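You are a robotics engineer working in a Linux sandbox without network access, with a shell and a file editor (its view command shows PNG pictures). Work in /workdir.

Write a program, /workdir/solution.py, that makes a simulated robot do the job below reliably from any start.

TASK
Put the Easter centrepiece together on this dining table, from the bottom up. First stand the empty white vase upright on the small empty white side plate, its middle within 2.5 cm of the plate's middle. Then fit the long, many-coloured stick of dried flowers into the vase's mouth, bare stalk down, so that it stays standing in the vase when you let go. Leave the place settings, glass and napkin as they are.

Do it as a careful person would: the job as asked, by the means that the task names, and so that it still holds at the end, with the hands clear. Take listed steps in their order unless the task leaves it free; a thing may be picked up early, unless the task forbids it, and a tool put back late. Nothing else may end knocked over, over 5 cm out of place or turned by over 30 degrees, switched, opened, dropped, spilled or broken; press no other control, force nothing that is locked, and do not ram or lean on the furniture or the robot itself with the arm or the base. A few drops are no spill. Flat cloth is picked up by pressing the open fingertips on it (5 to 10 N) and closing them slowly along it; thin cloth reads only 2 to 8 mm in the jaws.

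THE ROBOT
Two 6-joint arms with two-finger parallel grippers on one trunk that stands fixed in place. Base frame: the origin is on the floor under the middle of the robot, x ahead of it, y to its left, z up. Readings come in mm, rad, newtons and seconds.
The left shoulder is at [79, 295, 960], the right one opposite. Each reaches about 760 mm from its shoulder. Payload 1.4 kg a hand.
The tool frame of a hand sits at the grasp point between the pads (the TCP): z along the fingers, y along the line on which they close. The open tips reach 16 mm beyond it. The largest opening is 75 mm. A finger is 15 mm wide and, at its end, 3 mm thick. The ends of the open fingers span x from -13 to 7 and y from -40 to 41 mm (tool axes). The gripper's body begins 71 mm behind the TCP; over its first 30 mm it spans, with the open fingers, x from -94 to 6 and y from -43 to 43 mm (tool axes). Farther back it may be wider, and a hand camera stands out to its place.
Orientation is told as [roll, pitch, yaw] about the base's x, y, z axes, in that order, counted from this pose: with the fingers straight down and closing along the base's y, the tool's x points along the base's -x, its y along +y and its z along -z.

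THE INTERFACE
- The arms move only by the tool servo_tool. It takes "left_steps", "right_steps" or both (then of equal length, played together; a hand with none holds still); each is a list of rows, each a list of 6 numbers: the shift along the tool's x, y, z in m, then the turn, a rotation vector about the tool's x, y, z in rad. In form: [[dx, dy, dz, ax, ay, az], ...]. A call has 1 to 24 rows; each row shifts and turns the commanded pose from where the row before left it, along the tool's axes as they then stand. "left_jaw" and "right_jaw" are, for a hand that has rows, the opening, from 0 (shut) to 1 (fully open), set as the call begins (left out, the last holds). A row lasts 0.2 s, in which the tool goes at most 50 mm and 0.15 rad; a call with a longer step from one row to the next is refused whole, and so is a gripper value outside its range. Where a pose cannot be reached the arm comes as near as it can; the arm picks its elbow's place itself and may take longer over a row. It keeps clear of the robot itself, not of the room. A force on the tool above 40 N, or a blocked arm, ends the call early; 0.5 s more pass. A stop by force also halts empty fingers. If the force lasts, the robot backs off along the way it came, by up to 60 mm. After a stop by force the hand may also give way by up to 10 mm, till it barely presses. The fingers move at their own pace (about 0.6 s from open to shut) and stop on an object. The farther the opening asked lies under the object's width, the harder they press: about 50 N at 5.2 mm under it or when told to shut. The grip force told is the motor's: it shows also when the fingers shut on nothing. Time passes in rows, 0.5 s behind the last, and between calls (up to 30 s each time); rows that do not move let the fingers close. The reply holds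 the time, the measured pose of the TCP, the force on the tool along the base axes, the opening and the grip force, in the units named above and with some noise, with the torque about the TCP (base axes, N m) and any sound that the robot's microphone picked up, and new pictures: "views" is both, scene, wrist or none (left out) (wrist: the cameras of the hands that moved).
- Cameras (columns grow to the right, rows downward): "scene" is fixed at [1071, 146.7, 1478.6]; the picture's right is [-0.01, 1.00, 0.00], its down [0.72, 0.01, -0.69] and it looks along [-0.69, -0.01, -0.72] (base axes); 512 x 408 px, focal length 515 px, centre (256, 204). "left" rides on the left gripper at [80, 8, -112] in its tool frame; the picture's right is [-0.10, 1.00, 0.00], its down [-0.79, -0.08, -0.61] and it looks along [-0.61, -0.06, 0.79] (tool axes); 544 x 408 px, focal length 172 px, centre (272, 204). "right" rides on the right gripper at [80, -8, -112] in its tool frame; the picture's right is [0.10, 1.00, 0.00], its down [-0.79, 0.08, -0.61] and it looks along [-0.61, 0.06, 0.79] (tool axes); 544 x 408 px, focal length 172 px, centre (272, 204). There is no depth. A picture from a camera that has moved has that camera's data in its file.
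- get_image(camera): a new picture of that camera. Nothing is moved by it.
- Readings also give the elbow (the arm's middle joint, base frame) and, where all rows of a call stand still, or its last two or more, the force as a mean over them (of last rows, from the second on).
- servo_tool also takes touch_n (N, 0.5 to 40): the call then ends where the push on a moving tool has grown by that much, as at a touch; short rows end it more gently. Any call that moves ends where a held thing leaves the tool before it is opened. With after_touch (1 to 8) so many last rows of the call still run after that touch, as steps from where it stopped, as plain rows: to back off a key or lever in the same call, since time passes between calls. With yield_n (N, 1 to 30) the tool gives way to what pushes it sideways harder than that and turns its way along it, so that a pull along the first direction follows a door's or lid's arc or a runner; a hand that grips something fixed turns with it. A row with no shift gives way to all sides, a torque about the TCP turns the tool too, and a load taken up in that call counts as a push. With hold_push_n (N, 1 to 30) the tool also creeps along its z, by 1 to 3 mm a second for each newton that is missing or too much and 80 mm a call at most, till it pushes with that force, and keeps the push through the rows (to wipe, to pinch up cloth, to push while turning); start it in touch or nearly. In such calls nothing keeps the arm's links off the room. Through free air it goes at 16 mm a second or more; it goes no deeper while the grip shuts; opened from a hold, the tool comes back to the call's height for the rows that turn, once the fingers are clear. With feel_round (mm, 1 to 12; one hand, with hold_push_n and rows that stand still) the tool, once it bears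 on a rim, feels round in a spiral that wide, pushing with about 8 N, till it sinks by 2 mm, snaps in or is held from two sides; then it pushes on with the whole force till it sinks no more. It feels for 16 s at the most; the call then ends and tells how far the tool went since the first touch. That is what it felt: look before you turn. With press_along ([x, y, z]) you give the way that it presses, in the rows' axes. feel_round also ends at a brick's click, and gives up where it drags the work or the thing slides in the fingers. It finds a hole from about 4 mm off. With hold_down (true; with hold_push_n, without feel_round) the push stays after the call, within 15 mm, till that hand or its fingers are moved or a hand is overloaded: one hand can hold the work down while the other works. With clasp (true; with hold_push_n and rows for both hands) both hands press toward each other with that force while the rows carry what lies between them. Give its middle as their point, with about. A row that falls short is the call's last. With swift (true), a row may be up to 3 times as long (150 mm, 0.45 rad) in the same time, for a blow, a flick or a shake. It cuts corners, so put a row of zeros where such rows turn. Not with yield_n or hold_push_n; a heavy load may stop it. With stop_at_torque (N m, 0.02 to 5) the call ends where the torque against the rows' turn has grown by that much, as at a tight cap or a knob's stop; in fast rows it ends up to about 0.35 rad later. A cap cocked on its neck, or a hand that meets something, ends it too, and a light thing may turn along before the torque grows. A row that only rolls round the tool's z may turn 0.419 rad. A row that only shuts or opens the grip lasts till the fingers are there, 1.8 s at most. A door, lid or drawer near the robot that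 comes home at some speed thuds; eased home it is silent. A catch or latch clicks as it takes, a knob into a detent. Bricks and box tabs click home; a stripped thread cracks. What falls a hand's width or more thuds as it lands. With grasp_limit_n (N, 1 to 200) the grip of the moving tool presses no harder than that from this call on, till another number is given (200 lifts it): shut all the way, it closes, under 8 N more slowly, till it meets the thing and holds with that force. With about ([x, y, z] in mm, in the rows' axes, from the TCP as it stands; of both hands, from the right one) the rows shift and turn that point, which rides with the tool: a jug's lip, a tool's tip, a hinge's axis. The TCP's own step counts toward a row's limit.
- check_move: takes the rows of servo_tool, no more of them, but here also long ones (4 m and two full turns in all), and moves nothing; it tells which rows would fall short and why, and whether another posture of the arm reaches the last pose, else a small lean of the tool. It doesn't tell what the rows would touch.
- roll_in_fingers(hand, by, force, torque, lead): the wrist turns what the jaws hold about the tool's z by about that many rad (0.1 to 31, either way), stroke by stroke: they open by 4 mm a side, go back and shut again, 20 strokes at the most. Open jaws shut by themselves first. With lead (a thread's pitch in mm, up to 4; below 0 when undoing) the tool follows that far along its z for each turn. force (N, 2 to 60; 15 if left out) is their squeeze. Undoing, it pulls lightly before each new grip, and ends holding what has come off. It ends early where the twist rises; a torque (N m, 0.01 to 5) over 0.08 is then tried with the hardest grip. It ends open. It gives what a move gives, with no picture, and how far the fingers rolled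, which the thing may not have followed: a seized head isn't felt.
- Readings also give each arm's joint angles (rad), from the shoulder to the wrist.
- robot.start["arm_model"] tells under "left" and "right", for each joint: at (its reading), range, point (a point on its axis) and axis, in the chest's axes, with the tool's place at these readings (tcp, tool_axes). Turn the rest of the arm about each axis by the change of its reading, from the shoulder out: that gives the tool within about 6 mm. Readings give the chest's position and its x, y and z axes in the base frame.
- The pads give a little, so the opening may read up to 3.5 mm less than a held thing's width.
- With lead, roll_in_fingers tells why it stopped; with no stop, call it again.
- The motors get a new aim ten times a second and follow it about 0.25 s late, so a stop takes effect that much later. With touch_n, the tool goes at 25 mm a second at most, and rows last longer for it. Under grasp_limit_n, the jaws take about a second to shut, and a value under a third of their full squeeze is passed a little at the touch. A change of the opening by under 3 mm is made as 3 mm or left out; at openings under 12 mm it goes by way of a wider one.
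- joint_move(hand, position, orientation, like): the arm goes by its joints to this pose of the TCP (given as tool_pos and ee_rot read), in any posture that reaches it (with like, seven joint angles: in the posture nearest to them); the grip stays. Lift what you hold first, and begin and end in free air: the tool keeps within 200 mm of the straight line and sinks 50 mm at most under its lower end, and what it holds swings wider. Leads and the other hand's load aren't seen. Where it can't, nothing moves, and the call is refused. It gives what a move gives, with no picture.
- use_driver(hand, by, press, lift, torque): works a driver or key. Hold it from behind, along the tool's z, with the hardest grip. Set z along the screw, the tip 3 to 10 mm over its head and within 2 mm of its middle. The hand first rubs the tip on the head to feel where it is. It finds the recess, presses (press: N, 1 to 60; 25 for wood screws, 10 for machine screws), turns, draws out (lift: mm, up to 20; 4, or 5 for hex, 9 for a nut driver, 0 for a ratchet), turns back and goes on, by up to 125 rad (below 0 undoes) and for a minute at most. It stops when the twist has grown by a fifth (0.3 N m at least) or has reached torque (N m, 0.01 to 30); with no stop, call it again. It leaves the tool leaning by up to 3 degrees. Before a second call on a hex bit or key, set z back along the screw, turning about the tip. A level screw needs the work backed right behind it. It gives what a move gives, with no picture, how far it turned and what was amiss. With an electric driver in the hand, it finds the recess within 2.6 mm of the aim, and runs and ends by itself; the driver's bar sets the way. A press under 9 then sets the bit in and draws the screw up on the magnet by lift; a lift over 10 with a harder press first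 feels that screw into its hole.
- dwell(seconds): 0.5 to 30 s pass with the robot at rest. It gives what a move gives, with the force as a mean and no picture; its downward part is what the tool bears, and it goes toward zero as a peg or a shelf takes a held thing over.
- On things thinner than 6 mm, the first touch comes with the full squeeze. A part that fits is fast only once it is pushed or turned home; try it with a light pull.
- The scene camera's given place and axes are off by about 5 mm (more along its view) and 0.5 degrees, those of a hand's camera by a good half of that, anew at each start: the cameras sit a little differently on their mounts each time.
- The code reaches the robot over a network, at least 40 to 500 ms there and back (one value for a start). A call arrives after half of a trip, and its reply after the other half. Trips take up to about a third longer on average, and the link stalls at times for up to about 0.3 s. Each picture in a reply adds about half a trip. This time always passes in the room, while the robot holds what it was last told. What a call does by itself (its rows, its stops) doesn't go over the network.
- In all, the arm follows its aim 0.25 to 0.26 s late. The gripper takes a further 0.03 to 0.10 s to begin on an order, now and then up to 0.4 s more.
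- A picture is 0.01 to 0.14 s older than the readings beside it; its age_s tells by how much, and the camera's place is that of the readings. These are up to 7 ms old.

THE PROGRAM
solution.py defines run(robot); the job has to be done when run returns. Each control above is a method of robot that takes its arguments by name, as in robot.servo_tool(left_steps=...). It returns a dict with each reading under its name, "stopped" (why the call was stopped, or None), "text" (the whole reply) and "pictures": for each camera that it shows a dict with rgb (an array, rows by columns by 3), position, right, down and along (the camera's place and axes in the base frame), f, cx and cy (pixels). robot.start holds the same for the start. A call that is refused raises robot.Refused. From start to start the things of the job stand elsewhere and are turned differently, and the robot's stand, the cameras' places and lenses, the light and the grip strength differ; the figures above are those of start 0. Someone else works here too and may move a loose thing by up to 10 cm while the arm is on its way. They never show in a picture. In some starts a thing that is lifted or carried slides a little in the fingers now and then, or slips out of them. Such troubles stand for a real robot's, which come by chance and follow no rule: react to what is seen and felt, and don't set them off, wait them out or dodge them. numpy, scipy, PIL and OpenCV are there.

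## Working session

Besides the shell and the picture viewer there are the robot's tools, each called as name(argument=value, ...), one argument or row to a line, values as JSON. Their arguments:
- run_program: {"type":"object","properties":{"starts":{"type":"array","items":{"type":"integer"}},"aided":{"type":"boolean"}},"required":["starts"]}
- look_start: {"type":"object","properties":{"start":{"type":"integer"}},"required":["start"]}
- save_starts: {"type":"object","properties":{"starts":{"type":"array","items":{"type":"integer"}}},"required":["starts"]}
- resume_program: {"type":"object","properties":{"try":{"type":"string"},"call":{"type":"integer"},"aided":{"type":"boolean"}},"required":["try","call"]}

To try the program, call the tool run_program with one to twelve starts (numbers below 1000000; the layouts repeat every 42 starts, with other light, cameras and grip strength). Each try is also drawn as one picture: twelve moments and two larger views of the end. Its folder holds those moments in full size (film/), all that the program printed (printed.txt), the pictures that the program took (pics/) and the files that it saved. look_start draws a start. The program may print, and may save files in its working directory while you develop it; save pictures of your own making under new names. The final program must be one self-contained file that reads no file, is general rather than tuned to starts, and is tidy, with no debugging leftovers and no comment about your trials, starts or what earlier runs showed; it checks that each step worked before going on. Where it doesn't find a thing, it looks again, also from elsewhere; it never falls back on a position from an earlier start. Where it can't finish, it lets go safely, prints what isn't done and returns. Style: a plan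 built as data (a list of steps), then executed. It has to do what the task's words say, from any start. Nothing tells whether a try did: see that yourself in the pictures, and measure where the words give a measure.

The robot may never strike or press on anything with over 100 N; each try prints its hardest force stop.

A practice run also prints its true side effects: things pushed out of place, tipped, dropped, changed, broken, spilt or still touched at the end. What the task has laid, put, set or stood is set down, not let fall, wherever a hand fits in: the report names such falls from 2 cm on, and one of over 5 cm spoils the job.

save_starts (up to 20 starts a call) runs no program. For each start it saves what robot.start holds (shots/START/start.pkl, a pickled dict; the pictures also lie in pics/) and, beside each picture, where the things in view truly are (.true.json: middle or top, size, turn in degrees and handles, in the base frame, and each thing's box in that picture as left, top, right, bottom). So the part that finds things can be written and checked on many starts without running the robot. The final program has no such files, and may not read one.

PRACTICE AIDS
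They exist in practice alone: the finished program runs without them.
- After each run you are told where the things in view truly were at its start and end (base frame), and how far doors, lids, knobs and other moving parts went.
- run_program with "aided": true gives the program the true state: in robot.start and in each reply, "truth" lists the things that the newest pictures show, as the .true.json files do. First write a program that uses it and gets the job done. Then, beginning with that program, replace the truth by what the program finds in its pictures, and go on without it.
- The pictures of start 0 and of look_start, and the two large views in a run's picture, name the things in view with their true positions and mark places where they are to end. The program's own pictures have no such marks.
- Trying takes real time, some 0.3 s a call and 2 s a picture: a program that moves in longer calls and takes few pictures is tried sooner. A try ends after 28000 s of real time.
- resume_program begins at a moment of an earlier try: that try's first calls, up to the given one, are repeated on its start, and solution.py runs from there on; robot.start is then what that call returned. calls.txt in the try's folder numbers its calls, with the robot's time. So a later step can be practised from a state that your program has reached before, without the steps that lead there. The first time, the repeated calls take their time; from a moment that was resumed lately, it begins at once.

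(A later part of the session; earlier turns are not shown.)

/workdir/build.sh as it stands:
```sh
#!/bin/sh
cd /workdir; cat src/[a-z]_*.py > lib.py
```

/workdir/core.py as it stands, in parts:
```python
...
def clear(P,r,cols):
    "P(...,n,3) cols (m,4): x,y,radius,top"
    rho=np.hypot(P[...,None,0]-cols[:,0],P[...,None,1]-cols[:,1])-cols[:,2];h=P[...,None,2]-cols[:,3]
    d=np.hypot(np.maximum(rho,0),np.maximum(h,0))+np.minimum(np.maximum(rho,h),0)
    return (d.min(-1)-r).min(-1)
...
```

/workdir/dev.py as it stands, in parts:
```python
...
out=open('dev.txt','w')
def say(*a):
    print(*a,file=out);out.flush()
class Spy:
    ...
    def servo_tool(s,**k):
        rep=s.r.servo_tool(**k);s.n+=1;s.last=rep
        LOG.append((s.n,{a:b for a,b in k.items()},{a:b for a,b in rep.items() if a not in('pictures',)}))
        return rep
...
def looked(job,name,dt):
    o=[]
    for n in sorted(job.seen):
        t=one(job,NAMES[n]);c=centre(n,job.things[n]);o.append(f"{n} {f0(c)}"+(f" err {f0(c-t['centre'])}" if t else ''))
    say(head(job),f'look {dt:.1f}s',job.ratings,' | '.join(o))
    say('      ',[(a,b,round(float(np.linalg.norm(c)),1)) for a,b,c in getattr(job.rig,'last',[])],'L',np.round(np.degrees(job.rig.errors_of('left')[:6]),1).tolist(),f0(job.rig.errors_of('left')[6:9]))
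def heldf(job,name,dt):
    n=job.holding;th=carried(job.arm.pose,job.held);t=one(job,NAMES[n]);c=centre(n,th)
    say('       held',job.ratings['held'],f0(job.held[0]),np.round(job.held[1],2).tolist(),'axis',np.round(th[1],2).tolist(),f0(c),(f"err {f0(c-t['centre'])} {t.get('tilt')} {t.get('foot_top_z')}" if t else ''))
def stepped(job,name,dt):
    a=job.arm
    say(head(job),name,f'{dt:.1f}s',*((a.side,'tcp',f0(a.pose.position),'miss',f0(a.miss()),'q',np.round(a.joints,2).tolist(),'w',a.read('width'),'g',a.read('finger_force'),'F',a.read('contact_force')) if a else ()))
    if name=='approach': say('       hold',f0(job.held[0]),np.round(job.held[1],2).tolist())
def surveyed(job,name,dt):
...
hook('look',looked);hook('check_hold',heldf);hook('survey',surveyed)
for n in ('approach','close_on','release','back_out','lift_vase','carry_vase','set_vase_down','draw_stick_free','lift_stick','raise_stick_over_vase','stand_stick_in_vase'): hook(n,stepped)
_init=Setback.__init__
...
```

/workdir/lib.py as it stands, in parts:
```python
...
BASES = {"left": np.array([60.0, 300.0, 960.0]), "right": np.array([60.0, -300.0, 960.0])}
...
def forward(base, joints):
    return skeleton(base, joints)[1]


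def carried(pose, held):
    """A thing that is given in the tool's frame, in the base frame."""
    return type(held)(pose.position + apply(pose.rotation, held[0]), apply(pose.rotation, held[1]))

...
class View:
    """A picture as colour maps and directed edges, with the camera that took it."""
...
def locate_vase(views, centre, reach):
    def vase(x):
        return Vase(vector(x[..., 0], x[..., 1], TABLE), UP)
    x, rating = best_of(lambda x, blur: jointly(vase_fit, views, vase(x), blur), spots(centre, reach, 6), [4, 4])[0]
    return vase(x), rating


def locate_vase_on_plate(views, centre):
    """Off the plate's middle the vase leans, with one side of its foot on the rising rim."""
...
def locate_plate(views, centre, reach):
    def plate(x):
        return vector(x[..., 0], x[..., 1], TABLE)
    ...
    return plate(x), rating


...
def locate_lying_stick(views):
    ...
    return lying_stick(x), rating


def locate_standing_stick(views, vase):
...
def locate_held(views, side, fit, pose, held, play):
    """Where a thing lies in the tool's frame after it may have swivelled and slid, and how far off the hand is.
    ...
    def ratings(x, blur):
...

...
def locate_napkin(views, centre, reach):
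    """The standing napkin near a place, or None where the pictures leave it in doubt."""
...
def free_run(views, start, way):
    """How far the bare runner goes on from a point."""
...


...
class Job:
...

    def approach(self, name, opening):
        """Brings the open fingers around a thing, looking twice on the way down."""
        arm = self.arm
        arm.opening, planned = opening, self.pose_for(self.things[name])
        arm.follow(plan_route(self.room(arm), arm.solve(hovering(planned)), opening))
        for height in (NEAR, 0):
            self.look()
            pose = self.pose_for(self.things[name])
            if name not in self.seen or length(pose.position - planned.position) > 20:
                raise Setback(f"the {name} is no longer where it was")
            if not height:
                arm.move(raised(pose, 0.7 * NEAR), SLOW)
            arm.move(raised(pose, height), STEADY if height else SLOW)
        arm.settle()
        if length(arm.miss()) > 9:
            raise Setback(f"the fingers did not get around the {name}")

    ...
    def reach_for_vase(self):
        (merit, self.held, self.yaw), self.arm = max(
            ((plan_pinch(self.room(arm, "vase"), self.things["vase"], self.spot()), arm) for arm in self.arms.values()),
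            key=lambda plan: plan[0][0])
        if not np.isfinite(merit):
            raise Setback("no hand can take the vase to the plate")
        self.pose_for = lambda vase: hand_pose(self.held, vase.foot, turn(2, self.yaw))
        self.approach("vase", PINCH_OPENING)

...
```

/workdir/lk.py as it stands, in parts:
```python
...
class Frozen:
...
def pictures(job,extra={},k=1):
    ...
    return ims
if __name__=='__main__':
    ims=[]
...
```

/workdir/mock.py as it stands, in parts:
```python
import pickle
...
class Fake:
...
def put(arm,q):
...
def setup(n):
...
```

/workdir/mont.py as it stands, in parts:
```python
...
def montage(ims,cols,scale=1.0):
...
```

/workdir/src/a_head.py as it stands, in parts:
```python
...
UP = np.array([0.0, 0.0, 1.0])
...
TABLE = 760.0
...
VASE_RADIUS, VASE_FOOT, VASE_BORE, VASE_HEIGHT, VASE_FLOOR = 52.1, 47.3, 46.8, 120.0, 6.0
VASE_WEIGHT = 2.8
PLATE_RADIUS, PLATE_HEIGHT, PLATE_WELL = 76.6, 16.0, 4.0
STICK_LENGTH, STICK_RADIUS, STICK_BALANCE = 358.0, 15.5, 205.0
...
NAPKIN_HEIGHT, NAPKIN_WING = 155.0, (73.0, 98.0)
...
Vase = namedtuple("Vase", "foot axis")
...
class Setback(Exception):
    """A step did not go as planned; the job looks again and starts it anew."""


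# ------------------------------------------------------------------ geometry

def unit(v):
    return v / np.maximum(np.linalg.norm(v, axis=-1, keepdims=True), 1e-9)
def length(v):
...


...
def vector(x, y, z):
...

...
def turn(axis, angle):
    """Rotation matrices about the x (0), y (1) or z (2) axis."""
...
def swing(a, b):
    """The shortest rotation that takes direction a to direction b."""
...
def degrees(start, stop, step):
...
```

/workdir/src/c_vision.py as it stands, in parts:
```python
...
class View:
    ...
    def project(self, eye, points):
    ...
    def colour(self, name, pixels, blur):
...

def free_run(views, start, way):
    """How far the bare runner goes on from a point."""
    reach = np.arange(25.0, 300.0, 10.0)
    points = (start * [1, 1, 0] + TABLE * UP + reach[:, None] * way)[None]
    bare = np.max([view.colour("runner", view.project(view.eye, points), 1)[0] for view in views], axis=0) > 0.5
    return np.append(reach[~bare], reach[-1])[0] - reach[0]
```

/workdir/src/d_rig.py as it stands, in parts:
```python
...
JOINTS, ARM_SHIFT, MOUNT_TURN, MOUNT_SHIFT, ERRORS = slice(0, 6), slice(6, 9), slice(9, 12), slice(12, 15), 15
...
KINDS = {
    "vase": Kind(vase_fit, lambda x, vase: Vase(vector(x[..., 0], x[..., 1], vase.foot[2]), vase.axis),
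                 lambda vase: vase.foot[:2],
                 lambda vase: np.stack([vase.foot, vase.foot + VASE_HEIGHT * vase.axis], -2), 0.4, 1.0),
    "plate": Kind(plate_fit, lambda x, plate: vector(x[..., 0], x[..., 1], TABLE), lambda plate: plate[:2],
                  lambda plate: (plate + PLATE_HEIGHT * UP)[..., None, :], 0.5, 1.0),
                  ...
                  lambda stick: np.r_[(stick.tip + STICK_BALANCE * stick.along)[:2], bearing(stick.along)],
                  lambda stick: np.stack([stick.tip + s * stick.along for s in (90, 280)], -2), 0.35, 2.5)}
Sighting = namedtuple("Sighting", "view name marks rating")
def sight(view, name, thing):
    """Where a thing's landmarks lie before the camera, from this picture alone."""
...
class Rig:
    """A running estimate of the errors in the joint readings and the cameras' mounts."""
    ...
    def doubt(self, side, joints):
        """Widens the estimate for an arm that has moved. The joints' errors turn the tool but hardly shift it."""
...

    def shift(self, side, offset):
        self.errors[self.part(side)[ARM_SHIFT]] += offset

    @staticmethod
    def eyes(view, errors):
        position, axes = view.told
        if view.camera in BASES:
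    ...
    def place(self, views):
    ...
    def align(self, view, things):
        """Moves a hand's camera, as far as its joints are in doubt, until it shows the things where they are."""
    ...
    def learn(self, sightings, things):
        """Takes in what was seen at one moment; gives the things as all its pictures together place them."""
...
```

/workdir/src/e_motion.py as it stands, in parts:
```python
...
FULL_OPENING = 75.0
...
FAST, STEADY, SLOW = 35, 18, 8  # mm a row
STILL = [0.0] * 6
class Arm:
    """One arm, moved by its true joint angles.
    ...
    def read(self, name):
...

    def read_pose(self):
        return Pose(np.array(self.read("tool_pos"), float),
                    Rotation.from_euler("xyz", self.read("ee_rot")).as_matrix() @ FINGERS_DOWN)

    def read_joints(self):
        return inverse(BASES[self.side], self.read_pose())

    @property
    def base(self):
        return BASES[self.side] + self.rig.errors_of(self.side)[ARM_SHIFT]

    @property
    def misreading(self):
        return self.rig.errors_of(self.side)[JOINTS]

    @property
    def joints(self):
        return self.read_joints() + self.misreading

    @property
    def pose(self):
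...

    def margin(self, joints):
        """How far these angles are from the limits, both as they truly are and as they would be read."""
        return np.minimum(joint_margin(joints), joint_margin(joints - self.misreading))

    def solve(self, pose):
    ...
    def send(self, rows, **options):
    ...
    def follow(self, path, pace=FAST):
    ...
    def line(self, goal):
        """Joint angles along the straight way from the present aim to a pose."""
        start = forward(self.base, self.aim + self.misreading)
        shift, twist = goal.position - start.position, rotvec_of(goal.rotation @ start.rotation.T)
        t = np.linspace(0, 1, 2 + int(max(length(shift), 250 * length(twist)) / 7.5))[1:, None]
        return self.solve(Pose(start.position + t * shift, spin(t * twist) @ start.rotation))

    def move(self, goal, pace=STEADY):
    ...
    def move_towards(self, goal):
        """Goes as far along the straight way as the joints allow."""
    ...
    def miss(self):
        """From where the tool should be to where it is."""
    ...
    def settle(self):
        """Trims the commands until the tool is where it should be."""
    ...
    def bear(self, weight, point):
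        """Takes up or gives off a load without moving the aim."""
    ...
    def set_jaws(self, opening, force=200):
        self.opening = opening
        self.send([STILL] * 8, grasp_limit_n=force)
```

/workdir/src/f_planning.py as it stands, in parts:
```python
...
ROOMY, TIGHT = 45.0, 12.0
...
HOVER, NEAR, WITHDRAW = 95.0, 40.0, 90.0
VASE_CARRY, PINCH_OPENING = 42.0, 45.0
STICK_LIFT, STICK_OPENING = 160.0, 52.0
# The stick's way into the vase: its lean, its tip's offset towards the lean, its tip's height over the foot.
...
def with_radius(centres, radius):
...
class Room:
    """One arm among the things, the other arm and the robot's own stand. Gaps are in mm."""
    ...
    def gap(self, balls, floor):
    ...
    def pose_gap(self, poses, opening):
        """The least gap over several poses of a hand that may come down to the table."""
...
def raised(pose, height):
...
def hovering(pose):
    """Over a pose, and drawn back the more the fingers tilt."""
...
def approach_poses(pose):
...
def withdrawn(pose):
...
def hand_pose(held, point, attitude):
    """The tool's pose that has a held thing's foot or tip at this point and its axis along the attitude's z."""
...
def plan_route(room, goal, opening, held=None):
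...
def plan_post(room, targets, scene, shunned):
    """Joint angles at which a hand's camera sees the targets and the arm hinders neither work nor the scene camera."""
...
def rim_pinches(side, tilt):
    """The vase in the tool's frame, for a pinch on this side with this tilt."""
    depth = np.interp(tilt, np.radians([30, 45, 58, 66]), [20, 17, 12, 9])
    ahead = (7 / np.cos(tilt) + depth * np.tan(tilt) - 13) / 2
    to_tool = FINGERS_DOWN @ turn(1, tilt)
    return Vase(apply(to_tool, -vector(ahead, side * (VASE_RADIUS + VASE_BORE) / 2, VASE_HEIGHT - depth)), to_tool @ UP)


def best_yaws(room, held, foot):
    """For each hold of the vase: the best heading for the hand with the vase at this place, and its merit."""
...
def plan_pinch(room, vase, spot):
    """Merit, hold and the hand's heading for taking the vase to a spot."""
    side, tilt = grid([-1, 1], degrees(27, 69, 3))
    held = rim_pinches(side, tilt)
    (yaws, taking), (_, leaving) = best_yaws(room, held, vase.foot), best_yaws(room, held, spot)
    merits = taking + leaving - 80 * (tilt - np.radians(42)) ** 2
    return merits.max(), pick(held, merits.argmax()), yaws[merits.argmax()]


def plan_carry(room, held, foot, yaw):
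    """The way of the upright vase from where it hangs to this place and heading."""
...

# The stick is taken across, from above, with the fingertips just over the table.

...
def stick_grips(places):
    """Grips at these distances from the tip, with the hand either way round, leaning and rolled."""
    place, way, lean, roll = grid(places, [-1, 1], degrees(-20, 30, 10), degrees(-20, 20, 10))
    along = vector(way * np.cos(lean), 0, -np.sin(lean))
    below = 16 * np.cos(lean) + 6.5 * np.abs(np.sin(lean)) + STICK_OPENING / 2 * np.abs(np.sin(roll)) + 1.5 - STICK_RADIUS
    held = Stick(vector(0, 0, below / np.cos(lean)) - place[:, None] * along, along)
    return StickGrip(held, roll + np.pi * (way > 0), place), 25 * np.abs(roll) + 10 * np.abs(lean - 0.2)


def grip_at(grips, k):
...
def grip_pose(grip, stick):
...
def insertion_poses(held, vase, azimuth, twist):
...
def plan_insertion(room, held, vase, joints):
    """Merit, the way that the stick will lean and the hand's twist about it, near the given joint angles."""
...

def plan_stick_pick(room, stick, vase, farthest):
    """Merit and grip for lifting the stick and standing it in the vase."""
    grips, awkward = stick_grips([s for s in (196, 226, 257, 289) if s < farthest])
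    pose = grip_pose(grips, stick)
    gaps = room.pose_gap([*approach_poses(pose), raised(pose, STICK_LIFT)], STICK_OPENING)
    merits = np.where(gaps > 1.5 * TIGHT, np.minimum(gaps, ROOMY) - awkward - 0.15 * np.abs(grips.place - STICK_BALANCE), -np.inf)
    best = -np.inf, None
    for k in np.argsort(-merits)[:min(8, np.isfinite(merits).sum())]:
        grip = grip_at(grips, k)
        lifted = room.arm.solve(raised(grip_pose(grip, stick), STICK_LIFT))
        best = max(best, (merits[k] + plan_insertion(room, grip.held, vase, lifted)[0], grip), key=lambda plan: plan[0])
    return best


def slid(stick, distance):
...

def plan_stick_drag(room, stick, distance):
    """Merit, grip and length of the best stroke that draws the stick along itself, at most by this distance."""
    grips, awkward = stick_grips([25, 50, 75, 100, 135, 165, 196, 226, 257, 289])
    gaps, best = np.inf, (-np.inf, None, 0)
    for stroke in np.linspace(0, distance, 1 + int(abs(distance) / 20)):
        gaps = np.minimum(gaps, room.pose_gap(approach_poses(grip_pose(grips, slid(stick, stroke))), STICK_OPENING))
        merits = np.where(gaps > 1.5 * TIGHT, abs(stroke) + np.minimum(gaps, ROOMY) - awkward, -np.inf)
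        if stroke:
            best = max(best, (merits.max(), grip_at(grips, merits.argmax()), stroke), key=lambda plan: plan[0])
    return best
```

View /workdir/v/c.png

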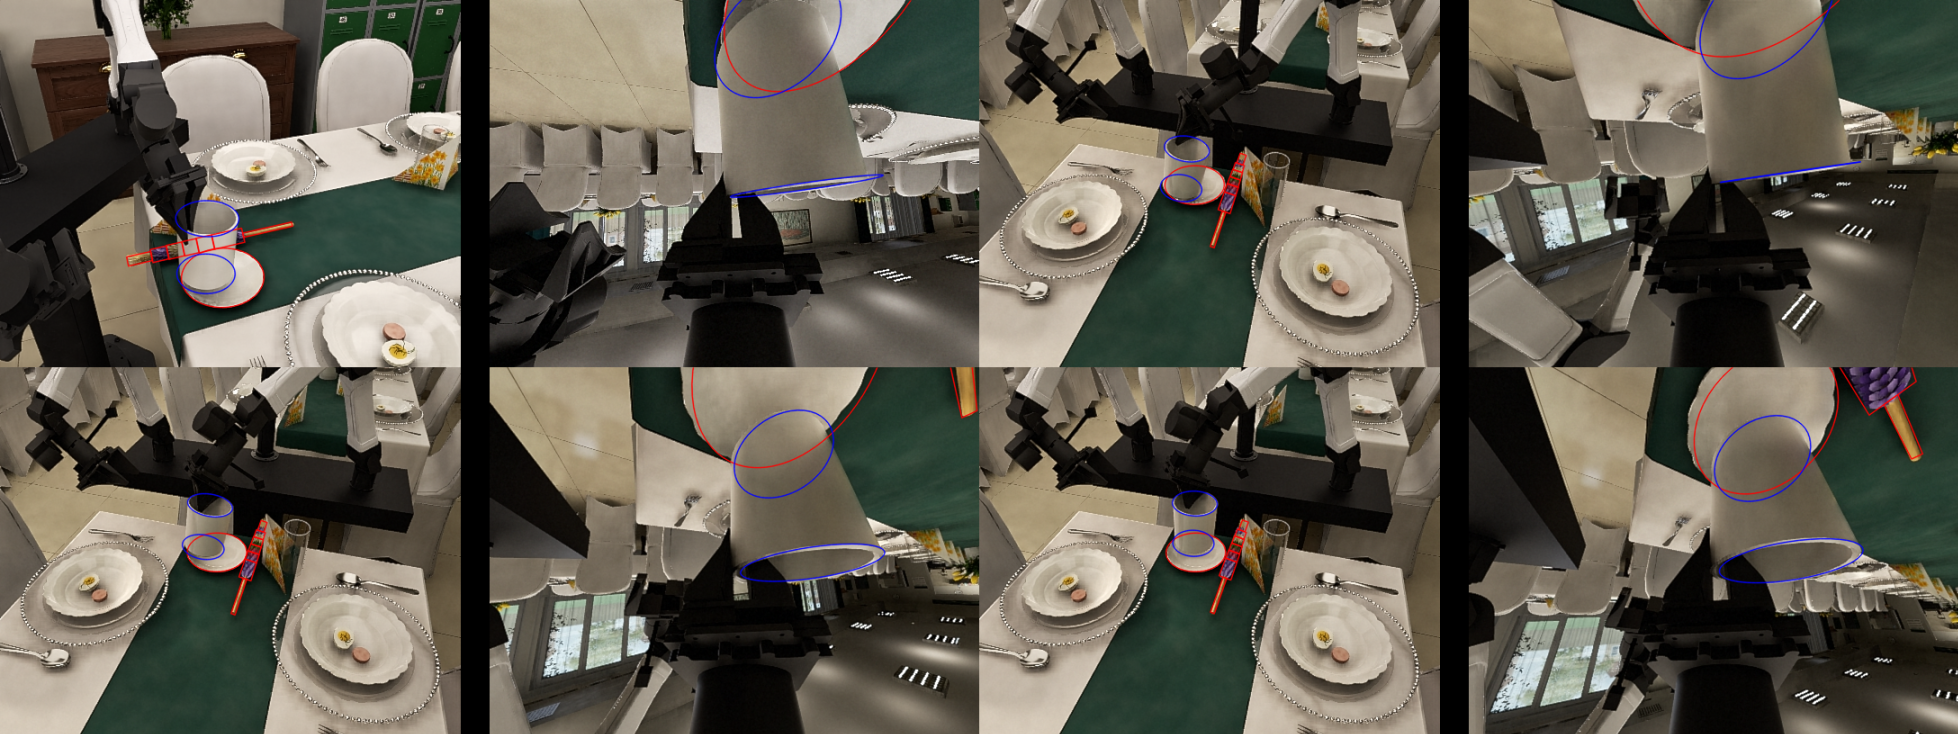

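```bash
cd /workdir && cat > src/g_job.py <<'E'


# ------------------------------------------------------------------- the job

WORK_CENTRE, WORK_REACH, MOVED_REACH = np.array([550.0, 80.0]), 420, 130
# How far the vase may be off the plate's middle and lean: what is aimed at, and what will do at a pinch.
WELL_PLACED, PLACED = (12.0, np.radians(4.5)), (19.0, np.radians(9))
ATTEMPTS, SEARCHES, PLACINGS = 16, 5, 3

# How a thing is held: the jaws' opening around it, their force, the widths that it can read,
# and how far it can swivel and slide between the pads.
Hold = namedtuple("Hold", "opening force widths swivel slide")
HOLDS = {"vase": Hold(PINCH_OPENING, 200, (2.5, 26), 0.4, 16), "stick": Hold(STICK_OPENING, 4, (12, 40), 1.2, 32)}
DEEP_PINCH = 7.5  # a pinch that spans the wall's curve reads at least this width


class Job:
    """What is known of the table, and the steps that work on it."""

    def __init__(self, robot):
        self.robot, self.rig = robot, Rig()
        self.arms = {side: Arm(robot, side, self.rig) for side in BASES}
        self.things, self.seen, self.views, self.overviews = {}, set(), [], []
        self.calibrated, self.placings = {"scene"}, 0
        self.arm = self.holding = self.held = self.grip = self.pose_for = None
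        self.yaw = self.azimuth = self.twist = 0.0

    # Looking

    def take_pictures(self):
        reply = self.robot.servo_tool(left_steps=[STILL], right_steps=[STILL], views="both")
        for arm in self.arms.values():
            arm.reply = reply
            self.rig.doubt(arm.side, arm.read_joints())
        self.views = [View(camera, shot, self.arms[camera].read_joints() if camera in self.arms else None)
                      for camera, shot in reply["pictures"].items()]
        self.rig.place(self.views)

    def search_area(self, name):
        if name not in self.seen:
            return WORK_CENTRE, WORK_REACH
        return KINDS[name].numbers(self.things[name])[:2], MOVED_REACH

    def locate(self, views):
        """The things that are not in a hand and that one picture at least shows well."""
        found = {"plate": locate_plate(views, *self.search_area("plate"))[0]}
        if self.holding != "vase":
            vase = locate_vase(views, *self.search_area("vase"))[0]
            on_plate = length(vase.foot - found["plate"]) < PLATE_RADIUS
            found["vase"] = locate_vase_on_plate(views, vase.foot)[0] if on_plate else vase
        if self.holding != "stick":
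            sticks = [locate_lying_stick(views)] + ([locate_standing_stick(views, found["vase"])] if "vase" in found else [])
            found["stick"] = max(sticks, key=lambda stick: stick[1])[0]
        self.ratings = {name: np.round([KINDS[name].fit(view, view.eye, thing, 1)[0] for view in views], 2).tolist() for name, thing in found.items()}
        return {name: thing for name, thing in found.items()
                if any(KINDS[name].fit(view, view.eye, thing, 1)[0] > KINDS[name].least for view in views)}

    def look(self):
        """Updates the things and the calibration from new pictures."""
        self.take_pictures()
        seen = self.locate([view for view in self.views if view.camera in self.calibrated])
        marks = {name: thing for name, thing in seen.items() if name != "stick" or thing.along[2] == 0}
        for view in self.views:
            if marks and view.camera in self.arms:
                self.rig.align(view, marks)
        sightings = [sight(view, name, thing) for view in self.views for name, thing in marks.items()]
        sightings = [s for s in sightings if s.rating > KINDS[s.name].least]
        if sightings:
            seen.update(self.rig.learn(sightings, marks))
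            self.calibrated.update(s.view.camera for s in sightings)
        self.rig.place(self.views)
        self.things.update(seen)
        self.seen = set(seen)

    def room(self, arm, **changes):
        """The room around an arm, without what is held and with some things put elsewhere or left out."""
        other = next(other for other in self.arms.values() if other is not arm)
        things = {**self.things, **changes, self.holding: None}
        return Room(arm, other, [thing for thing in things.values() if thing is not None])

    def find_napkin(self):
        """The napkin stands in the hands' way; it is looked for until two looks together leave no doubt."""
        if "plate" in self.things and (len(self.overviews) < 6 or "napkin" not in self.things):
            self.overviews = self.overviews[-6:] + self.views
            self.rig.place(self.overviews)
            napkin = locate_napkin(self.overviews, self.things["plate"], 300)
            if napkin:
                self.things["napkin"] = napkin

    def take_posts(self, shunned):
        """Takes both hands clear of the work, to where their cameras see it; tells whether one moved."""
        targets = np.vstack([np.atleast_2d(KINDS[name].marks(thing) if name in KINDS else thing.fold + 80 * UP)
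                             for name, thing in self.things.items()] or [vector(*WORK_CENTRE, TABLE)])
        scene, moved = np.array(self.robot.start["pictures"]["scene"]["position"], float), False
        for arm in sorted(self.arms.values(), key=lambda arm: arm is not self.arm):
            room = self.room(arm)
            post = plan_post(room, targets, scene, shunned)
            if post is not None:
                arm.opening, moved = FULL_OPENING, True
                arm.follow(plan_route(room, post, FULL_OPENING))
        self.arm = None
        return moved

    def survey(self):
        """Finds all things with the hands clear of them, from other places if need be."""
        shunned = []
        self.look()
        self.find_napkin()
        for _ in range(SEARCHES):
            if self.take_posts(shunned) or shunned:
                self.look()
                self.find_napkin()
            missing = sorted(set(KINDS) - self.seen | {"napkin"} - set(self.things))
            if not missing:
                return
            shunned = shunned[-4:] + [view.eye.position[0] for view in self.views if view.camera in self.arms]
        raise DeadEnd("not in sight: " + ", ".join(missing))

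    def spot(self):
        return Vase(self.things["plate"] + PLATE_WELL * UP, UP)

    def vase_is_on_plate(self):
        vase, fussy = self.things["vase"], self.placings < PLACINGS and not self.stick_is_in_vase()
        offset, lean = WELL_PLACED if fussy else PLACED
        middle = vase.foot + VASE_HEIGHT / 2 * vase.axis
        return length((middle - self.things["plate"])[:2]) < offset and vase.axis[2] > np.cos(lean)

    def stick_is_in_vase(self):
        return self.things["stick"].along[2] > 0.7

    # Moves that both things need

    def approach(self, name):
        """Brings the open fingers around a thing, looking twice on the way down."""
        arm, planned = self.arm, self.pose_for(self.things[name])
        arm.opening = HOLDS[name].opening
        arm.follow(plan_route(self.room(arm), arm.solve(hovering(planned)), arm.opening))
        for height in (NEAR, 0):
            self.look()
            pose = self.pose_for(self.things[name])
            if name not in self.seen or length(pose.position - planned.position) > 25:
                raise Setback(f"the {name} is no longer where it was")
            if not height:
                arm.move(raised(pose, 0.8 * NEAR), SLOW)
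            arm.move(raised(pose, height), STEADY if height else SLOW)
        arm.settle()
        if length(arm.miss()) > 9:
            raise Setback(f"the fingers did not get around the {name}")

    def close_on(self, name):
        hold = HOLDS[name]
        self.arm.set_jaws(0, hold.force)
        if not hold.widths[0] < self.arm.read("width") < hold.widths[1]:
            raise Setback(f"the fingers missed the {name}")
        self.holding, self.arm.trail = name, [self.arm.aim]

    def check_hold(self):
        """Looks at the room and at how the thing sits in the fingers; gives where it is."""
        arm, name = self.arm, self.holding
        self.look()
        if arm.read("width") < HOLDS[name].widths[0]:
            raise Setback(f"the {name} has slipped out of the fingers")
        held, offset, rating = locate_held(self.views, arm.side, KINDS[name].fit, arm.pose, self.held, HOLDS[name])
        if rating < 0.6 * KINDS[name].least:
            raise Setback(f"it cannot be seen how the {name} sits in the fingers")
        self.held = held
        self.rig.shift(arm.side, offset)
        return carried(arm.pose, held)

    def release(self, opening):
        arm = self.arm
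        self.things[self.holding], self.holding = carried(arm.pose, self.held), None
        if arm.weight:
            arm.bear(0, arm.load_point)
        arm.set_jaws(opening)

    def rise(self):
        """Lifts the open hand off what it has let go."""
        arm = self.arm
        for goal in approach_poses(arm.goal)[1::-1]:
            arm.move_towards(goal)

    def back_out(self):
        """After a setback: puts back what is held and lifts the hand clear."""
        arm, name = self.arm, self.holding
        self.seen, self.holding = set(), None
        if arm is None:
            return
        if name:
            arm.set_jaws(0, HOLDS[name].force)
            if arm.read("width") > HOLDS[name].widths[0]:
                arm.follow([aim + arm.misreading for aim in arm.trail[::-1]], STEADY)
        arm.bear(0, arm.load_point)
        if arm.opening == 0:
            arm.set_jaws(PINCH_OPENING)
        if arm.pose.position[2] < TABLE + NAPKIN_HEIGHT + NEAR:
            self.rise()

    # The vase

    def reach_for_vase(self):
        (merit, self.held, self.yaw), self.arm = max(
            ((plan_pinch(self.room(arm, vase=None), self.things["vase"], self.spot()), arm) for arm in self.arms.values()),
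            key=lambda plan: plan[0][0])
        if not np.isfinite(merit):
            raise Setback("no hand can take the vase to the plate")
        self.pose_for = lambda vase: hand_pose(self.held, vase.foot, swing(UP, vase.axis) @ turn(2, self.yaw))
        self.approach("vase")

    def pinch_vase(self):
        arm = self.arm
        self.close_on("vase")
        for _ in range(2):
            if arm.read("width") < DEEP_PINCH:
                arm.set_jaws(PINCH_OPENING)
                self.rig.shift(arm.side, 5 * UP)
                arm.move(self.pose_for(self.things["vase"]), SLOW)
                self.close_on("vase")

    def lift_vase(self):
        arm = self.arm
        arm.bear(VASE_WEIGHT, self.held.foot + 0.45 * VASE_HEIGHT * self.held.axis)
        arm.move(raised(arm.goal, TABLE + VASE_CARRY - self.things["vase"].foot[2]), SLOW)
        self.check_hold()

    def carry_vase(self):
        arm = self.arm
        for _ in range(4):
            room, spot = self.room(arm), self.spot()
            (self.yaw,), (merit,) = best_yaws(room, Vase(self.held.foot[None], self.held.axis[None]), spot.foot)
            if not np.isfinite(merit):
                raise Setback("the vase cannot be stood on the plate in this hold")
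            arm.follow(plan_carry(room, self.held, spot.foot + (VASE_CARRY - PLATE_WELL) * UP, self.yaw), STEADY)
            arm.settle()
            vase = self.check_hold()
            if "plate" in self.seen and length((vase.foot - self.spot().foot)[:2]) < 15 and vase.axis[2] > np.cos(0.1):
                return
        raise Setback("the vase did not get over the plate")

    def set_vase_down(self):
        arm, pose = self.arm, self.pose_for(self.spot())
        arm.move(raised(pose, 20), SLOW)
        arm.settle()
        arm.move(raised(pose, -3), SLOW)
        self.release(PINCH_OPENING)
        self.placings += 1
        self.rise()

    # The stick

    def best_pick(self, stick):
        """The best hand and grip for the stick once the vase is on the plate, with their merit."""
        plans = [(*plan_stick_pick(self.room(arm, stick=None, vase=self.spot()), stick, self.spot()), arm)
                 for arm in self.arms.values()]
        return max(plans, key=lambda plan: plan[0])

    def take_stick(self):
        self.held = self.grip.held
        self.pose_for = lambda stick: grip_pose(self.grip, stick)
        self.approach("stick")
        self.close_on("stick")

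    def best_drag(self):
        """Merit, grip, stroke and hand for drawing the stick along itself towards where it can be taken."""
        stick = self.things["stick"]
        runs = (free_run(self.views, stick.tip, -stick.along),
                -free_run(self.views, stick.tip + STICK_LENGTH * stick.along, stick.along))
        goals = [distance for run in runs for distance in np.sign(run) * np.arange(45, abs(run), 15)
                 if np.isfinite(self.best_pick(slid(stick, distance - 15 * np.sign(run)))[0])]
        plans = [(*plan_stick_drag(self.room(arm, stick=None), stick, goal), arm)
                 for goal in sorted(goals, key=abs)[:1] for arm in self.arms.values()]
        return max(plans + [(-np.inf, None, 0, None)], key=lambda plan: plan[0])

    def draw_stick_free(self):
        """Where no grip on the stick will do, draws it along itself to where one does."""
        for _ in range(3):
            if self.stick_is_in_vase() or np.isfinite(self.best_pick(self.things["stick"])[0]):
                return
            merit, self.grip, stroke, self.arm = self.best_drag()
            if not np.isfinite(merit):
                return
            self.take_stick()
            drawn = self.pose_for(slid(self.things["stick"], stroke))
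            for pose in (raised(self.arm.goal, 2), raised(drawn, 2), drawn):
                self.arm.move(pose, SLOW)
            self.release(STICK_OPENING)
            self.rise()
            self.survey()

    def lift_stick(self):
        merit, self.grip, self.arm = self.best_pick(self.things["stick"])
        if not np.isfinite(merit):
            raise Setback("the stick lies where no hand can take it")
        self.take_stick()
        pose = self.arm.goal
        self.arm.move(raised(pose, NEAR), SLOW)
        self.arm.move(raised(pose, STICK_LIFT))
        self.check_hold()

    def raise_stick_over_vase(self):
        arm = self.arm
        for _ in range(5):
            room, vase = self.room(arm), self.things["vase"]
            merit, self.azimuth, self.twist = plan_insertion(room, self.held, vase, arm.joints)
            if not np.isfinite(merit) or not self.vase_is_on_plate():
                raise Setback("the stick cannot be stood in the vase")
            arm.follow(plan_route(room, arm.solve(self.insertion()[0]), 0, self.held), STEADY)
            self.check_hold()
            if "vase" in self.seen and length(self.insertion()[0].position - arm.pose.position) < 25:
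                return
        raise Setback("the stick did not get over the vase")

    def insertion(self):
        return insertion_poses(self.held, self.things["vase"], self.azimuth, self.twist)

    def stand_stick_in_vase(self):
        arm, (over, inside, leaning) = self.arm, self.insertion()
        arm.move(over, SLOW)
        arm.move(inside, SLOW)
        tip = self.check_hold().tip - self.things["vase"].foot
        if length(tip[:2]) > VASE_BORE or tip[2] > VASE_HEIGHT:
            raise Setback("the stalk did not go into the vase")
        arm.move(self.insertion()[-1], SLOW)
        self.release(FULL_OPENING)
        arm.move_towards(withdrawn(arm.goal))


Goal = namedtuple("Goal", "wording reached steps")
PLAN = [
    Goal("stand the vase on the side plate", Job.vase_is_on_plate,
         [Job.draw_stick_free, Job.reach_for_vase, Job.pinch_vase, Job.lift_vase, Job.carry_vase, Job.set_vase_down]),
    Goal("stand the flower stick in the vase", Job.stick_is_in_vase,
         [Job.draw_stick_free, Job.lift_stick, Job.raise_stick_over_vase, Job.stand_stick_in_vase]),
]


def run(robot):
    job, pending, upset = Job(robot), PLAN, False
    for attempt in range(ATTEMPTS + 1):
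        try:
            if upset:
                job.back_out()
            upset = False
            job.survey()
            pending = [goal for goal in PLAN if not goal.reached(job)]
            if not pending or attempt == ATTEMPTS:
                break
            for step in pending[0].steps:
                step(job)
        except (Setback, robot.Refused) as setback:
            print("Setback:", setback)
            upset = True
        except DeadEnd as dead_end:
            print("Giving up:", dead_end)
            break
    for goal in pending:
        print("Not done:", goal.wording)
E
python3 - <<'E'
p='src/a_head.py';s=open(p).read()
s=s.replace('''starts it anew."""
''','''starts it anew."""


class DeadEnd(Exception):
    """The hands are empty and clear, and there is no way to go on."""
''')
open(p,'w').write(s)
p='src/d_rig.py';s=open(p).read()
s=s.replace('''    def shift(self, side, offset):
        self.errors[self.part(side)[ARM_SHIFT]] += offset
''','''    def shift(self, side, offset):
        """Corrects an arm's place, in a way that later pictures can undo."""
        part = self.part(side)[ARM_SHIFT]
        self.errors[part] += offset
        self.covariance[np.ix_(part, part)] += np.outer(offset, offset) / 2
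''').replace("0.35, 2.5)}","0.28, 2.5)}")
open(p,'w').write(s)
p='src/e_motion.py';s=open(p).read()
s=s.replace('''    def margin(self, joints):''','''    @property
    def goal(self):
        """The pose that the tool was last sent to."""
        return forward(self.base, self.aim + self.misreading)

    def margin(self, joints):''').replace("start = forward(self.base, self.aim + self.misreading)\n","start = self.goal\n")
s=s.replace('''        self.opening = opening
        self.send([STILL] * 8, grasp_limit_n=force)''','''        """Opens or shuts the fingers and waits until they stand still."""
        self.opening = opening
        self.send([STILL] * 6, grasp_limit_n=force)
        for _ in range(6):
            width = self.read("width")
            self.send([STILL])
            if abs(self.read("width") - width) < 0.35:
                break''')
open(p,'w').write(s)
p='src/f_planning.py';s=open(p).read()
s=s.replace("VASE_CARRY, PINCH_OPENING = 42.0, 45.0","VASE_CARRY, PINCH_OPENING = 40.0, 52.0")
s=s.replace("np.radians([30, 45, 58, 66]), [20, 17, 12, 9])","np.radians([30, 45, 58, 66]), [27, 23, 17, 13])")
s=s.replace("best_yaws(room, held, vase.foot), best_yaws(room, held, spot)","best_yaws(room, held, vase.foot), best_yaws(room, held, spot.foot)")
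s=s.replace("np.abs(np.sin(roll)) + 1.5 - STICK_RADIUS","np.abs(np.sin(roll)) + 4 - STICK_RADIUS")
s=s.replace("def plan_stick_pick(room, stick, vase, farthest):","def plan_stick_pick(room, stick, vase):").replace("[s for s in (196, 226, 257, 289) if s < farthest]","[196, 226, 257, 289]")
s=s.replace("stick_grips([25, 50, 75, 100, 135, 165, 196, 226, 257, 289])","stick_grips([135, 160, 196, 226, 257, 289])")
s=s.replace("# The stick is taken across, from above, with the fingertips just over the table.","# The stick is taken across its flowers, from above, with the fingertips just over the table. The bare stalk would snap.")
open(p,'w').write(s)
p='dev.py';s=open(p).read()
s=s.replace("say('       held',job.ratings['held'],f0(job.held[0]),np.round(job.held[1],2).tolist(),'axis',np.round(th[1],2).tolist(),f0(c),","say('       HELD',*locate_held.last,('depth %.0f'%(120+job.held[0]@job.held[1]) if n=='vase' else 's %.0f'%-(job.held[0]@job.held[1])),'w',job.arm.read('width'),'tilt %.0f'%np.degrees(np.arccos(th[1][2])),f0(c),")
s=s.replace("""f'look {dt:.1f}s',job.ratings,' | '.join(o))""","""f'look {dt:.1f}s',' | '.join(o),'MISSING '+str({k:v for k,v in job.ratings.items() if k not in job.seen}) if set(job.ratings)-job.seen else '')""")
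s=s.replace("""o.append(f"{n} {f0(c)}"+(f" err {f0(c-t['centre'])}" if t else ''))""","""o.append(f"{n} {max(job.ratings[n])} {f0(c)}"+(f" err {f0(c-t['centre'])}" if t else '')+(f" tilt {np.degrees(np.arccos(job.things[n].axis[2])):.0f}/{t and t['tilt']}" if n=='vase' and c[2]>821 else ''))""")
s=s.replace("'approach','close_on','release','back_out','lift_vase','carry_vase','set_vase_down','draw_stick_free','lift_stick','raise_stick_over_vase','stand_stick_in_vase'","'approach','close_on','release','back_out','lift_vase','carry_vase','lift_stick','raise_stick_over_vase'")
s=s.replace("if name=='approach': say('       hold',f0(job.held[0]),np.round(job.held[1],2).tolist())","if name=='approach': say('       hold',f0(job.held[0]),np.round(job.held[1],2).tolist(),'tilt %.0f'%np.degrees(np.arccos(-a.pose.rotation[2,2])))")
open(p,'w').write(s)
E
sh build.sh; cat t15.py | head -40
```

```text
import sys,time
from mock import *
np.set_printoptions(precision=0,suppress=True,linewidth=170)
for n in map(int,sys.argv[1:]):
    r,L,R,T,nap=setup(n);print('== start',n,'scene',r.start['pictures']['scene']['position'])
    v,p,st=T['vase'],T['plate'],T['stick']
    targets=np.array([p,p+300*UP,v.foot,v.foot+120*UP,st.tip,st.tip+300*st.along])
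    for a,o in ((L,R),(R,L)):
        t0=time.time();room=Room(a,o,[v,p,st,nap]);q=plan_post(room,targets,r.start['pictures']['scene']['position'],[]);t1=time.time()
        path=plan_route(room,q,75);put(a,q);P=a.pose;eye=Eye((P.position+P.rotation@a.mount.position)[None],(a.mount.axes@P.rotation.T)[None])
        print(a.side,f'{t1-t0:.1f}s {time.time()-t1:.1f}s',np.round(q,2).tolist(),'cam',eye.position[0],'tcp',P.position,a.lens.project(eye,targets[None])[0].astype(int).tolist(),len(path),room.arm_gap(path,75).min())
    spot=p+PLATE_WELL*UP
    for a,o in ((L,R),(R,L)):
        t0=time.time();room=Room(a,o,[p,st,nap]);m,held,yaw=plan_pinch(room,v,spot)
        if np.isfinite(m):
            y2,m2=best_yaws(room,Vase(held.foot[None],held.axis[None]),spot)
            print(' vase',a.side,f'{time.time()-t0:.1f}s merit {m:.0f} side {-np.sign(held.foot[1])} tilt {np.degrees(np.arccos(-held.axis[2])):.0f} yaw {np.degrees(yaw):.0f} -> {np.degrees(y2[0]):.0f} {m2[0]:.0f}')
    v2=Vase(spot,UP)
    for a,o in ((L,R),(R,L)):
        room=Room(a,o,[p,v2,nap])
        for D in (0,80,120,160,200,240):
            t0=time.time();m,g=plan_stick_pick(room,slid(st,D),v2,300)
            if np.isfinite(m):
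                mi,az,tw=plan_insertion(room,g.held,v2,a.solve(raised(grip_pose(g,slid(st,D)),160)))
                print(' stick',a.side,D,f'{time.time()-t0:.1f}s merit {m:.0f} s {g.place} along {np.round(g.held.along,2).tolist()} spin {np.degrees(g.spin):.0f} ins {mi:.0f} az {np.degrees(az):.0f} tw {np.degrees(tw):.0f}')
        m,g,D=plan_stick_drag(room,st,200)
        if np.isfinite(m): print(' drag',a.side,f'{m:.0f} s {g.place} along {np.round(g.held.along,2).tolist()} D {D}')
```

```bash
cd /workdir && cat > t29.py <<'E'
import sys,time
from lk import *
def mockjob(n):
    r,L,R,T,nap=setup(n);job=Job(Frozen(r.start));job.take_pictures();job.things=dict(T,napkin=nap)
    targets=np.vstack([np.atleast_2d(KINDS[name].marks(thing) if name in KINDS else thing.fold + 80 * UP) for name, thing in job.things.items()])
    for a in job.arms.values():
        q=plan_post(job.room(a),targets,np.array(r.start['pictures']['scene']['position']),[])
        if q is not None: put(a,q)
    return job
if __name__=='__main__':
  for n in map(int,sys.argv[1:]):
    job=mockjob(n);o=[]
    for a in job.arms.values():
        m,held,yaw=plan_pinch(job.room(a,vase=None),job.things['vase'],job.spot())
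        if np.isfinite(m): o.append(f'vase {a.side} {m:.0f} side {-np.sign(held.foot[1]):.0f} tilt {np.degrees(np.arccos(-held.axis[2])):.0f} yaw {np.degrees(yaw):.0f}')
    m,g,a=job.best_pick(job.things['stick'])
    if np.isfinite(m): o.append(f'stick {a.side} {m:.0f} s {g.place} along {np.round(g.held.along,2).tolist()} spin {np.degrees(g.spin):.0f}')
    else:
        st=job.things['stick'];t0=time.time();m,g,D,a=job.best_drag();o.append(f'drag {time.time()-t0:.0f}s {m:.0f} {D} '+(f'{a.side} s {g.place} along {np.round(g.held.along,2).tolist()} spin {np.degrees(g.spin):.0f}' if g else ''))
        o.append(str(free_run(job.views, st.tip, -st.along)))
        for D in (40,80,120,160,200):
            m,g,a=job.best_pick(slid(st,D));o.append(f'\n  {D}: {m:.0f} '+(f'{a.side} s {g.place} along {np.round(g.held.along,2).tolist()} spin {np.degrees(g.spin):.0f}' if np.isfinite(m) else ''))
        for a in job.arms.values():
            m,g,D=plan_stick_drag(job.room(a,stick=None),st,120);o.append(f'\n drag {a.side} {m:.0f} {D} '+(f's {g.place} along {np.round(g.held.along,2).tolist()} spin {np.degrees(g.spin):.0f}' if np.isfinite(m) else ''))
    print(n,*o,flush=True)
E
python3 t29.py 0 1 2 3 6 11 23 30
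```

```text
0 vase left 89 side -1 tilt 42 yaw -3 stick left 45 s 289 along [-0.94, 0.0, -0.34] spin 0
1 vase left 89 side -1 tilt 42 yaw -11 stick left 42 s 289 along [-0.94, 0.0, -0.34] spin 10
2 vase left 90 side -1 tilt 42 yaw -9 stick left 46 s 289 along [-0.94, 0.0, -0.34] spin 0
3 vase left 87 side -1 tilt 51 yaw -18 stick left 41 s 289 along [-0.94, 0.0, -0.34] spin 10
6 vase left 49 side -1 tilt 69 yaw -38 drag 1s -inf 0  270.0 
  40: -inf  
  80: -inf  
  120: -inf  
  160: 39 left s 196 along [0.94, 0.0, -0.34] spin 180 
  200: 55 left s 196 along [0.87, 0.0, -0.5] spin 180 
 drag left -inf 0  
 drag right -inf 0 
11 vase left 86 side -1 tilt 54 yaw -16 stick left 35 s 289 along [-0.94, 0.0, -0.34] spin 10
23 vase left 89 side -1 tilt 42 yaw -11 vase right 36 side -1 tilt 69 yaw 21 stick left 45 s 289 along [-0.94, 0.0, -0.34] spin 0
30 vase left 45 side -1 tilt 69 yaw -28 stick left 35 s 289 along [-0.94, 0.0, -0.34] spin 10
```

```bash
cd /workdir && cat t16.py; python3 - <<'E'
import cv2
from mont import montage
cv2.imwrite('v/c.png',montage([cv2.imread(f'shots/6/pics/000_{c}.png') for c in ('scene','left','right')],3,1.1))
E
```

```text
import sys,time
from mock import *
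np.set_printoptions(precision=0,suppress=True,linewidth=170)
def explain(room,q,opening,floor=0):
    f,rest=arm_balls(room.arm.base,q,opening)
    gf=np.array([room.gap(b[None],floor) for b in f]);gr=np.array([room.gap(b[None]) for b in rest])
    return f'q {np.round(q,2).tolist()} marg {600*room.arm.margin(q):.0f} fing {gf.min():.0f}@{gf.argmin()} rest {gr.min():.0f}@{gr.argmin()}'
if __name__=='__main__':
  for n in map(int,sys.argv[1:]):
    r,L,R,T,nap=setup(n);print('== start',n)
    v,p,st=T['vase'],T['plate'],T['stick']
    put(R,np.array([-0.5,-0.5,1.5,0.5,0,0]))
    v2=Vase(p+4*UP,UP);room=Room(L,R,[p,v2,nap])
    grips,awk=stick_grips([289])
    for k in range(len(awk)):
        g=grip_at(grips,k)
        if abs(g.spin%np.pi)>0.01: continue
        print(np.round(g.held.along,2).tolist(),np.round(g.spin,2))
        for h in (0,35,100,180): print('   ',h,explain(room,L.solve(raised(grip_pose(g,st),h)),56))
```

View /workdir/v/c.png

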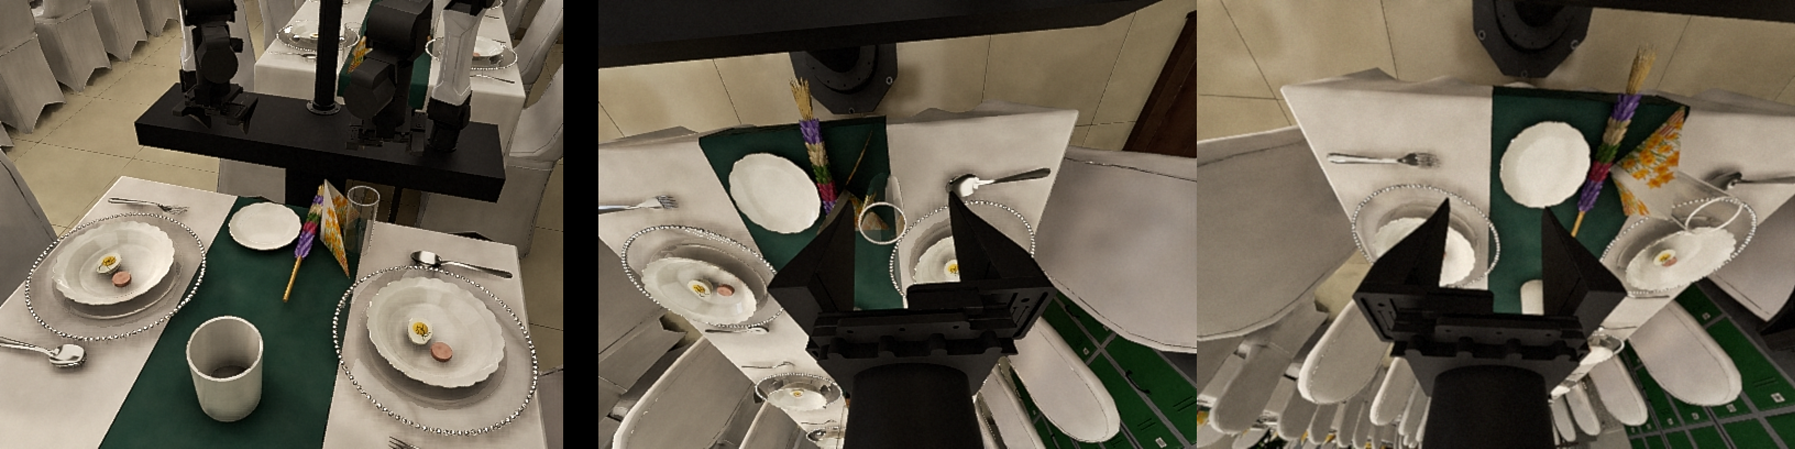

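```bash
cd /workdir && python3 - <<'E'
p='src/c_vision.py';s=open(p).read()
a=s.index('def free_run(')
s=s[:a]+'''def bare_runner(views, points):
    """Whether some picture shows nothing but the runner under each point."""
    points = (points * [1, 1, 0] + TABLE * UP)[None]
    return np.max([view.colour("runner", view.project(view.eye, points), 1)[0] for view in views], axis=0) > 0.5
'''
open(p,'w').write(s)
p='src/f_planning.py';s=open(p).read()
s=s.replace("STICK_LIFT, STICK_OPENING = 160.0, 52.0","STICK_LIFT, STICK_OPENING, DRAG_OPENING = 160.0, 52.0, 46.0")
a=s.index('def plan_stick_drag(')
s=s[:a]+'''def free_run(room, views, stick, way):
    """How far the stick can slide towards its tip (1) or its head (-1)."""
    reach = np.arange(25.0, 300.0, 10.0)
    points = slid(stick, way * reach[:, None] - STICK_LENGTH * (way < 0)).tip
    free = bare_runner(views, points) & (room.gap(with_radius(points, TIGHT)[:, None], 0) > 0)
    return np.append(reach[~free], reach[-1])[0] - reach[0]


def plan_stick_drag(room, stick, distance):
    """Merit, grip and length of the best stroke that draws the stick along itself, at most by this distance."""
    grips, awkward = stick_grips([124, 140, 160, 196, 226, 257, 289])
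    gaps, best = np.inf, (-np.inf, None, 0)
    for stroke in np.linspace(0, distance, 1 + int(abs(distance) / 15)):
        gaps = np.minimum(gaps, room.pose_gap(approach_poses(grip_pose(grips, slid(stick, stroke))), DRAG_OPENING))
        merits = np.where(gaps > TIGHT / 2, abs(stroke) + 2 * np.minimum(gaps, ROOMY) - awkward, -np.inf)
        if abs(stroke) > 25:
            best = max(best, (merits.max(), grip_at(grips, merits.argmax()), stroke), key=lambda plan: plan[0])
    return best
'''
open(p,'w').write(s)
p='src/g_job.py';s=open(p).read()
a=s.index('    def take_stick(');b=s.index('    def draw_stick_free(')
s=s[:a]+'''    def take_stick(self, opening):
        self.held = self.grip.held
        self.pose_for = lambda stick: grip_pose(self.grip, stick)
        self.approach("stick", opening)
        self.close_on("stick")

    def best_drag(self):
        """Merit, grip, stroke and hand for drawing the stick along itself towards where it can be taken."""
        stick, plans = self.things["stick"], [(-np.inf, None, 0, None)]
        for way in (1, -1):
            goal = next((far + 25 for far in range(20, 260, 20) if np.isfinite(self.best_pick(slid(stick, way * far))[0])), 0)
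            for arm in self.arms.values():
                room = self.room(arm, stick=None)
                plans.append((*plan_stick_drag(room, stick, way * min(goal, free_run(room, self.views, stick, way))), arm))
        return max(plans, key=lambda plan: plan[0])

'''+s[b:]
s=s.replace('''                return
            self.take_stick()''','''                return
            self.take_stick(DRAG_OPENING)''').replace('''take it")
        self.take_stick()''','''take it")
        self.take_stick(STICK_OPENING)''')
s=s.replace('''    def approach(self, name):''','''    def approach(self, name, opening):''').replace('''        arm.opening = HOLDS[name].opening
        arm.follow(plan_route(self.room(arm), arm.solve(hovering(planned)), arm.opening))''','''        arm.opening = opening
        arm.follow(plan_route(self.room(arm), arm.solve(hovering(planned)), opening))''').replace('self.approach("vase")','self.approach("vase", PINCH_OPENING)')
s=s.replace('''the jaws' opening around it, their force, the widths that it can read,
# and how far it can swivel and slide between the pads.
Hold = namedtuple("Hold", "opening force widths swivel slide")
HOLDS = {"vase": Hold(PINCH_OPENING, 200, (2.5, 26), 0.4, 16), "stick": Hold(STICK_OPENING, 4, (12, 40), 1.2, 32)}''','''the jaws' force, the widths that they can read, and how far it can swivel and slide in them.
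Hold = namedtuple("Hold", "force widths swivel slide")
HOLDS = {"vase": Hold(200, (2.5, 26), 0.4, 16), "stick": Hold(4, (12, 40), 1.2, 32)}''')
open(p,'w').write(s)
E
sh build.sh; sed -i '/free_run(job/d' t29.py; python3 t29.py 6
```

```text
6 vase left 49 side -1 tilt 69 yaw -38 drag 1s 127 110.0 left s 124 along [0.94, 0.0, -0.34] spin 170 
  40: -inf  
  80: -inf  
  120: -inf  
  160: 39 left s 196 along [0.94, 0.0, -0.34] spin 180 
  200: 55 left s 196 along [0.87, 0.0, -0.5] spin 180 
 drag left 130 120.0 s 124 along [0.87, 0.0, -0.5] spin 170 
 drag right 130 120.0 s 124 along [0.87, 0.0, -0.5] spin 170
```

```bash
cd /workdir && cp dev.py solution.py && cat > sm.sh <<'E'
#!/bin/sh
# short view of a run's log
for r in "$@"; do echo "=== $r"; grep -v "^       \[" runs/$r/dev.txt | sed -e 's/ look [0-9.]*s/ L/' -e 's/ [0-9.]*s left/ l/' -e 's/ [0-9.]*s right/ R/' -e 's/, /,/g' | cut -c1-230; done
E
chmod +x sm.sh
```

```text
(no output)
```

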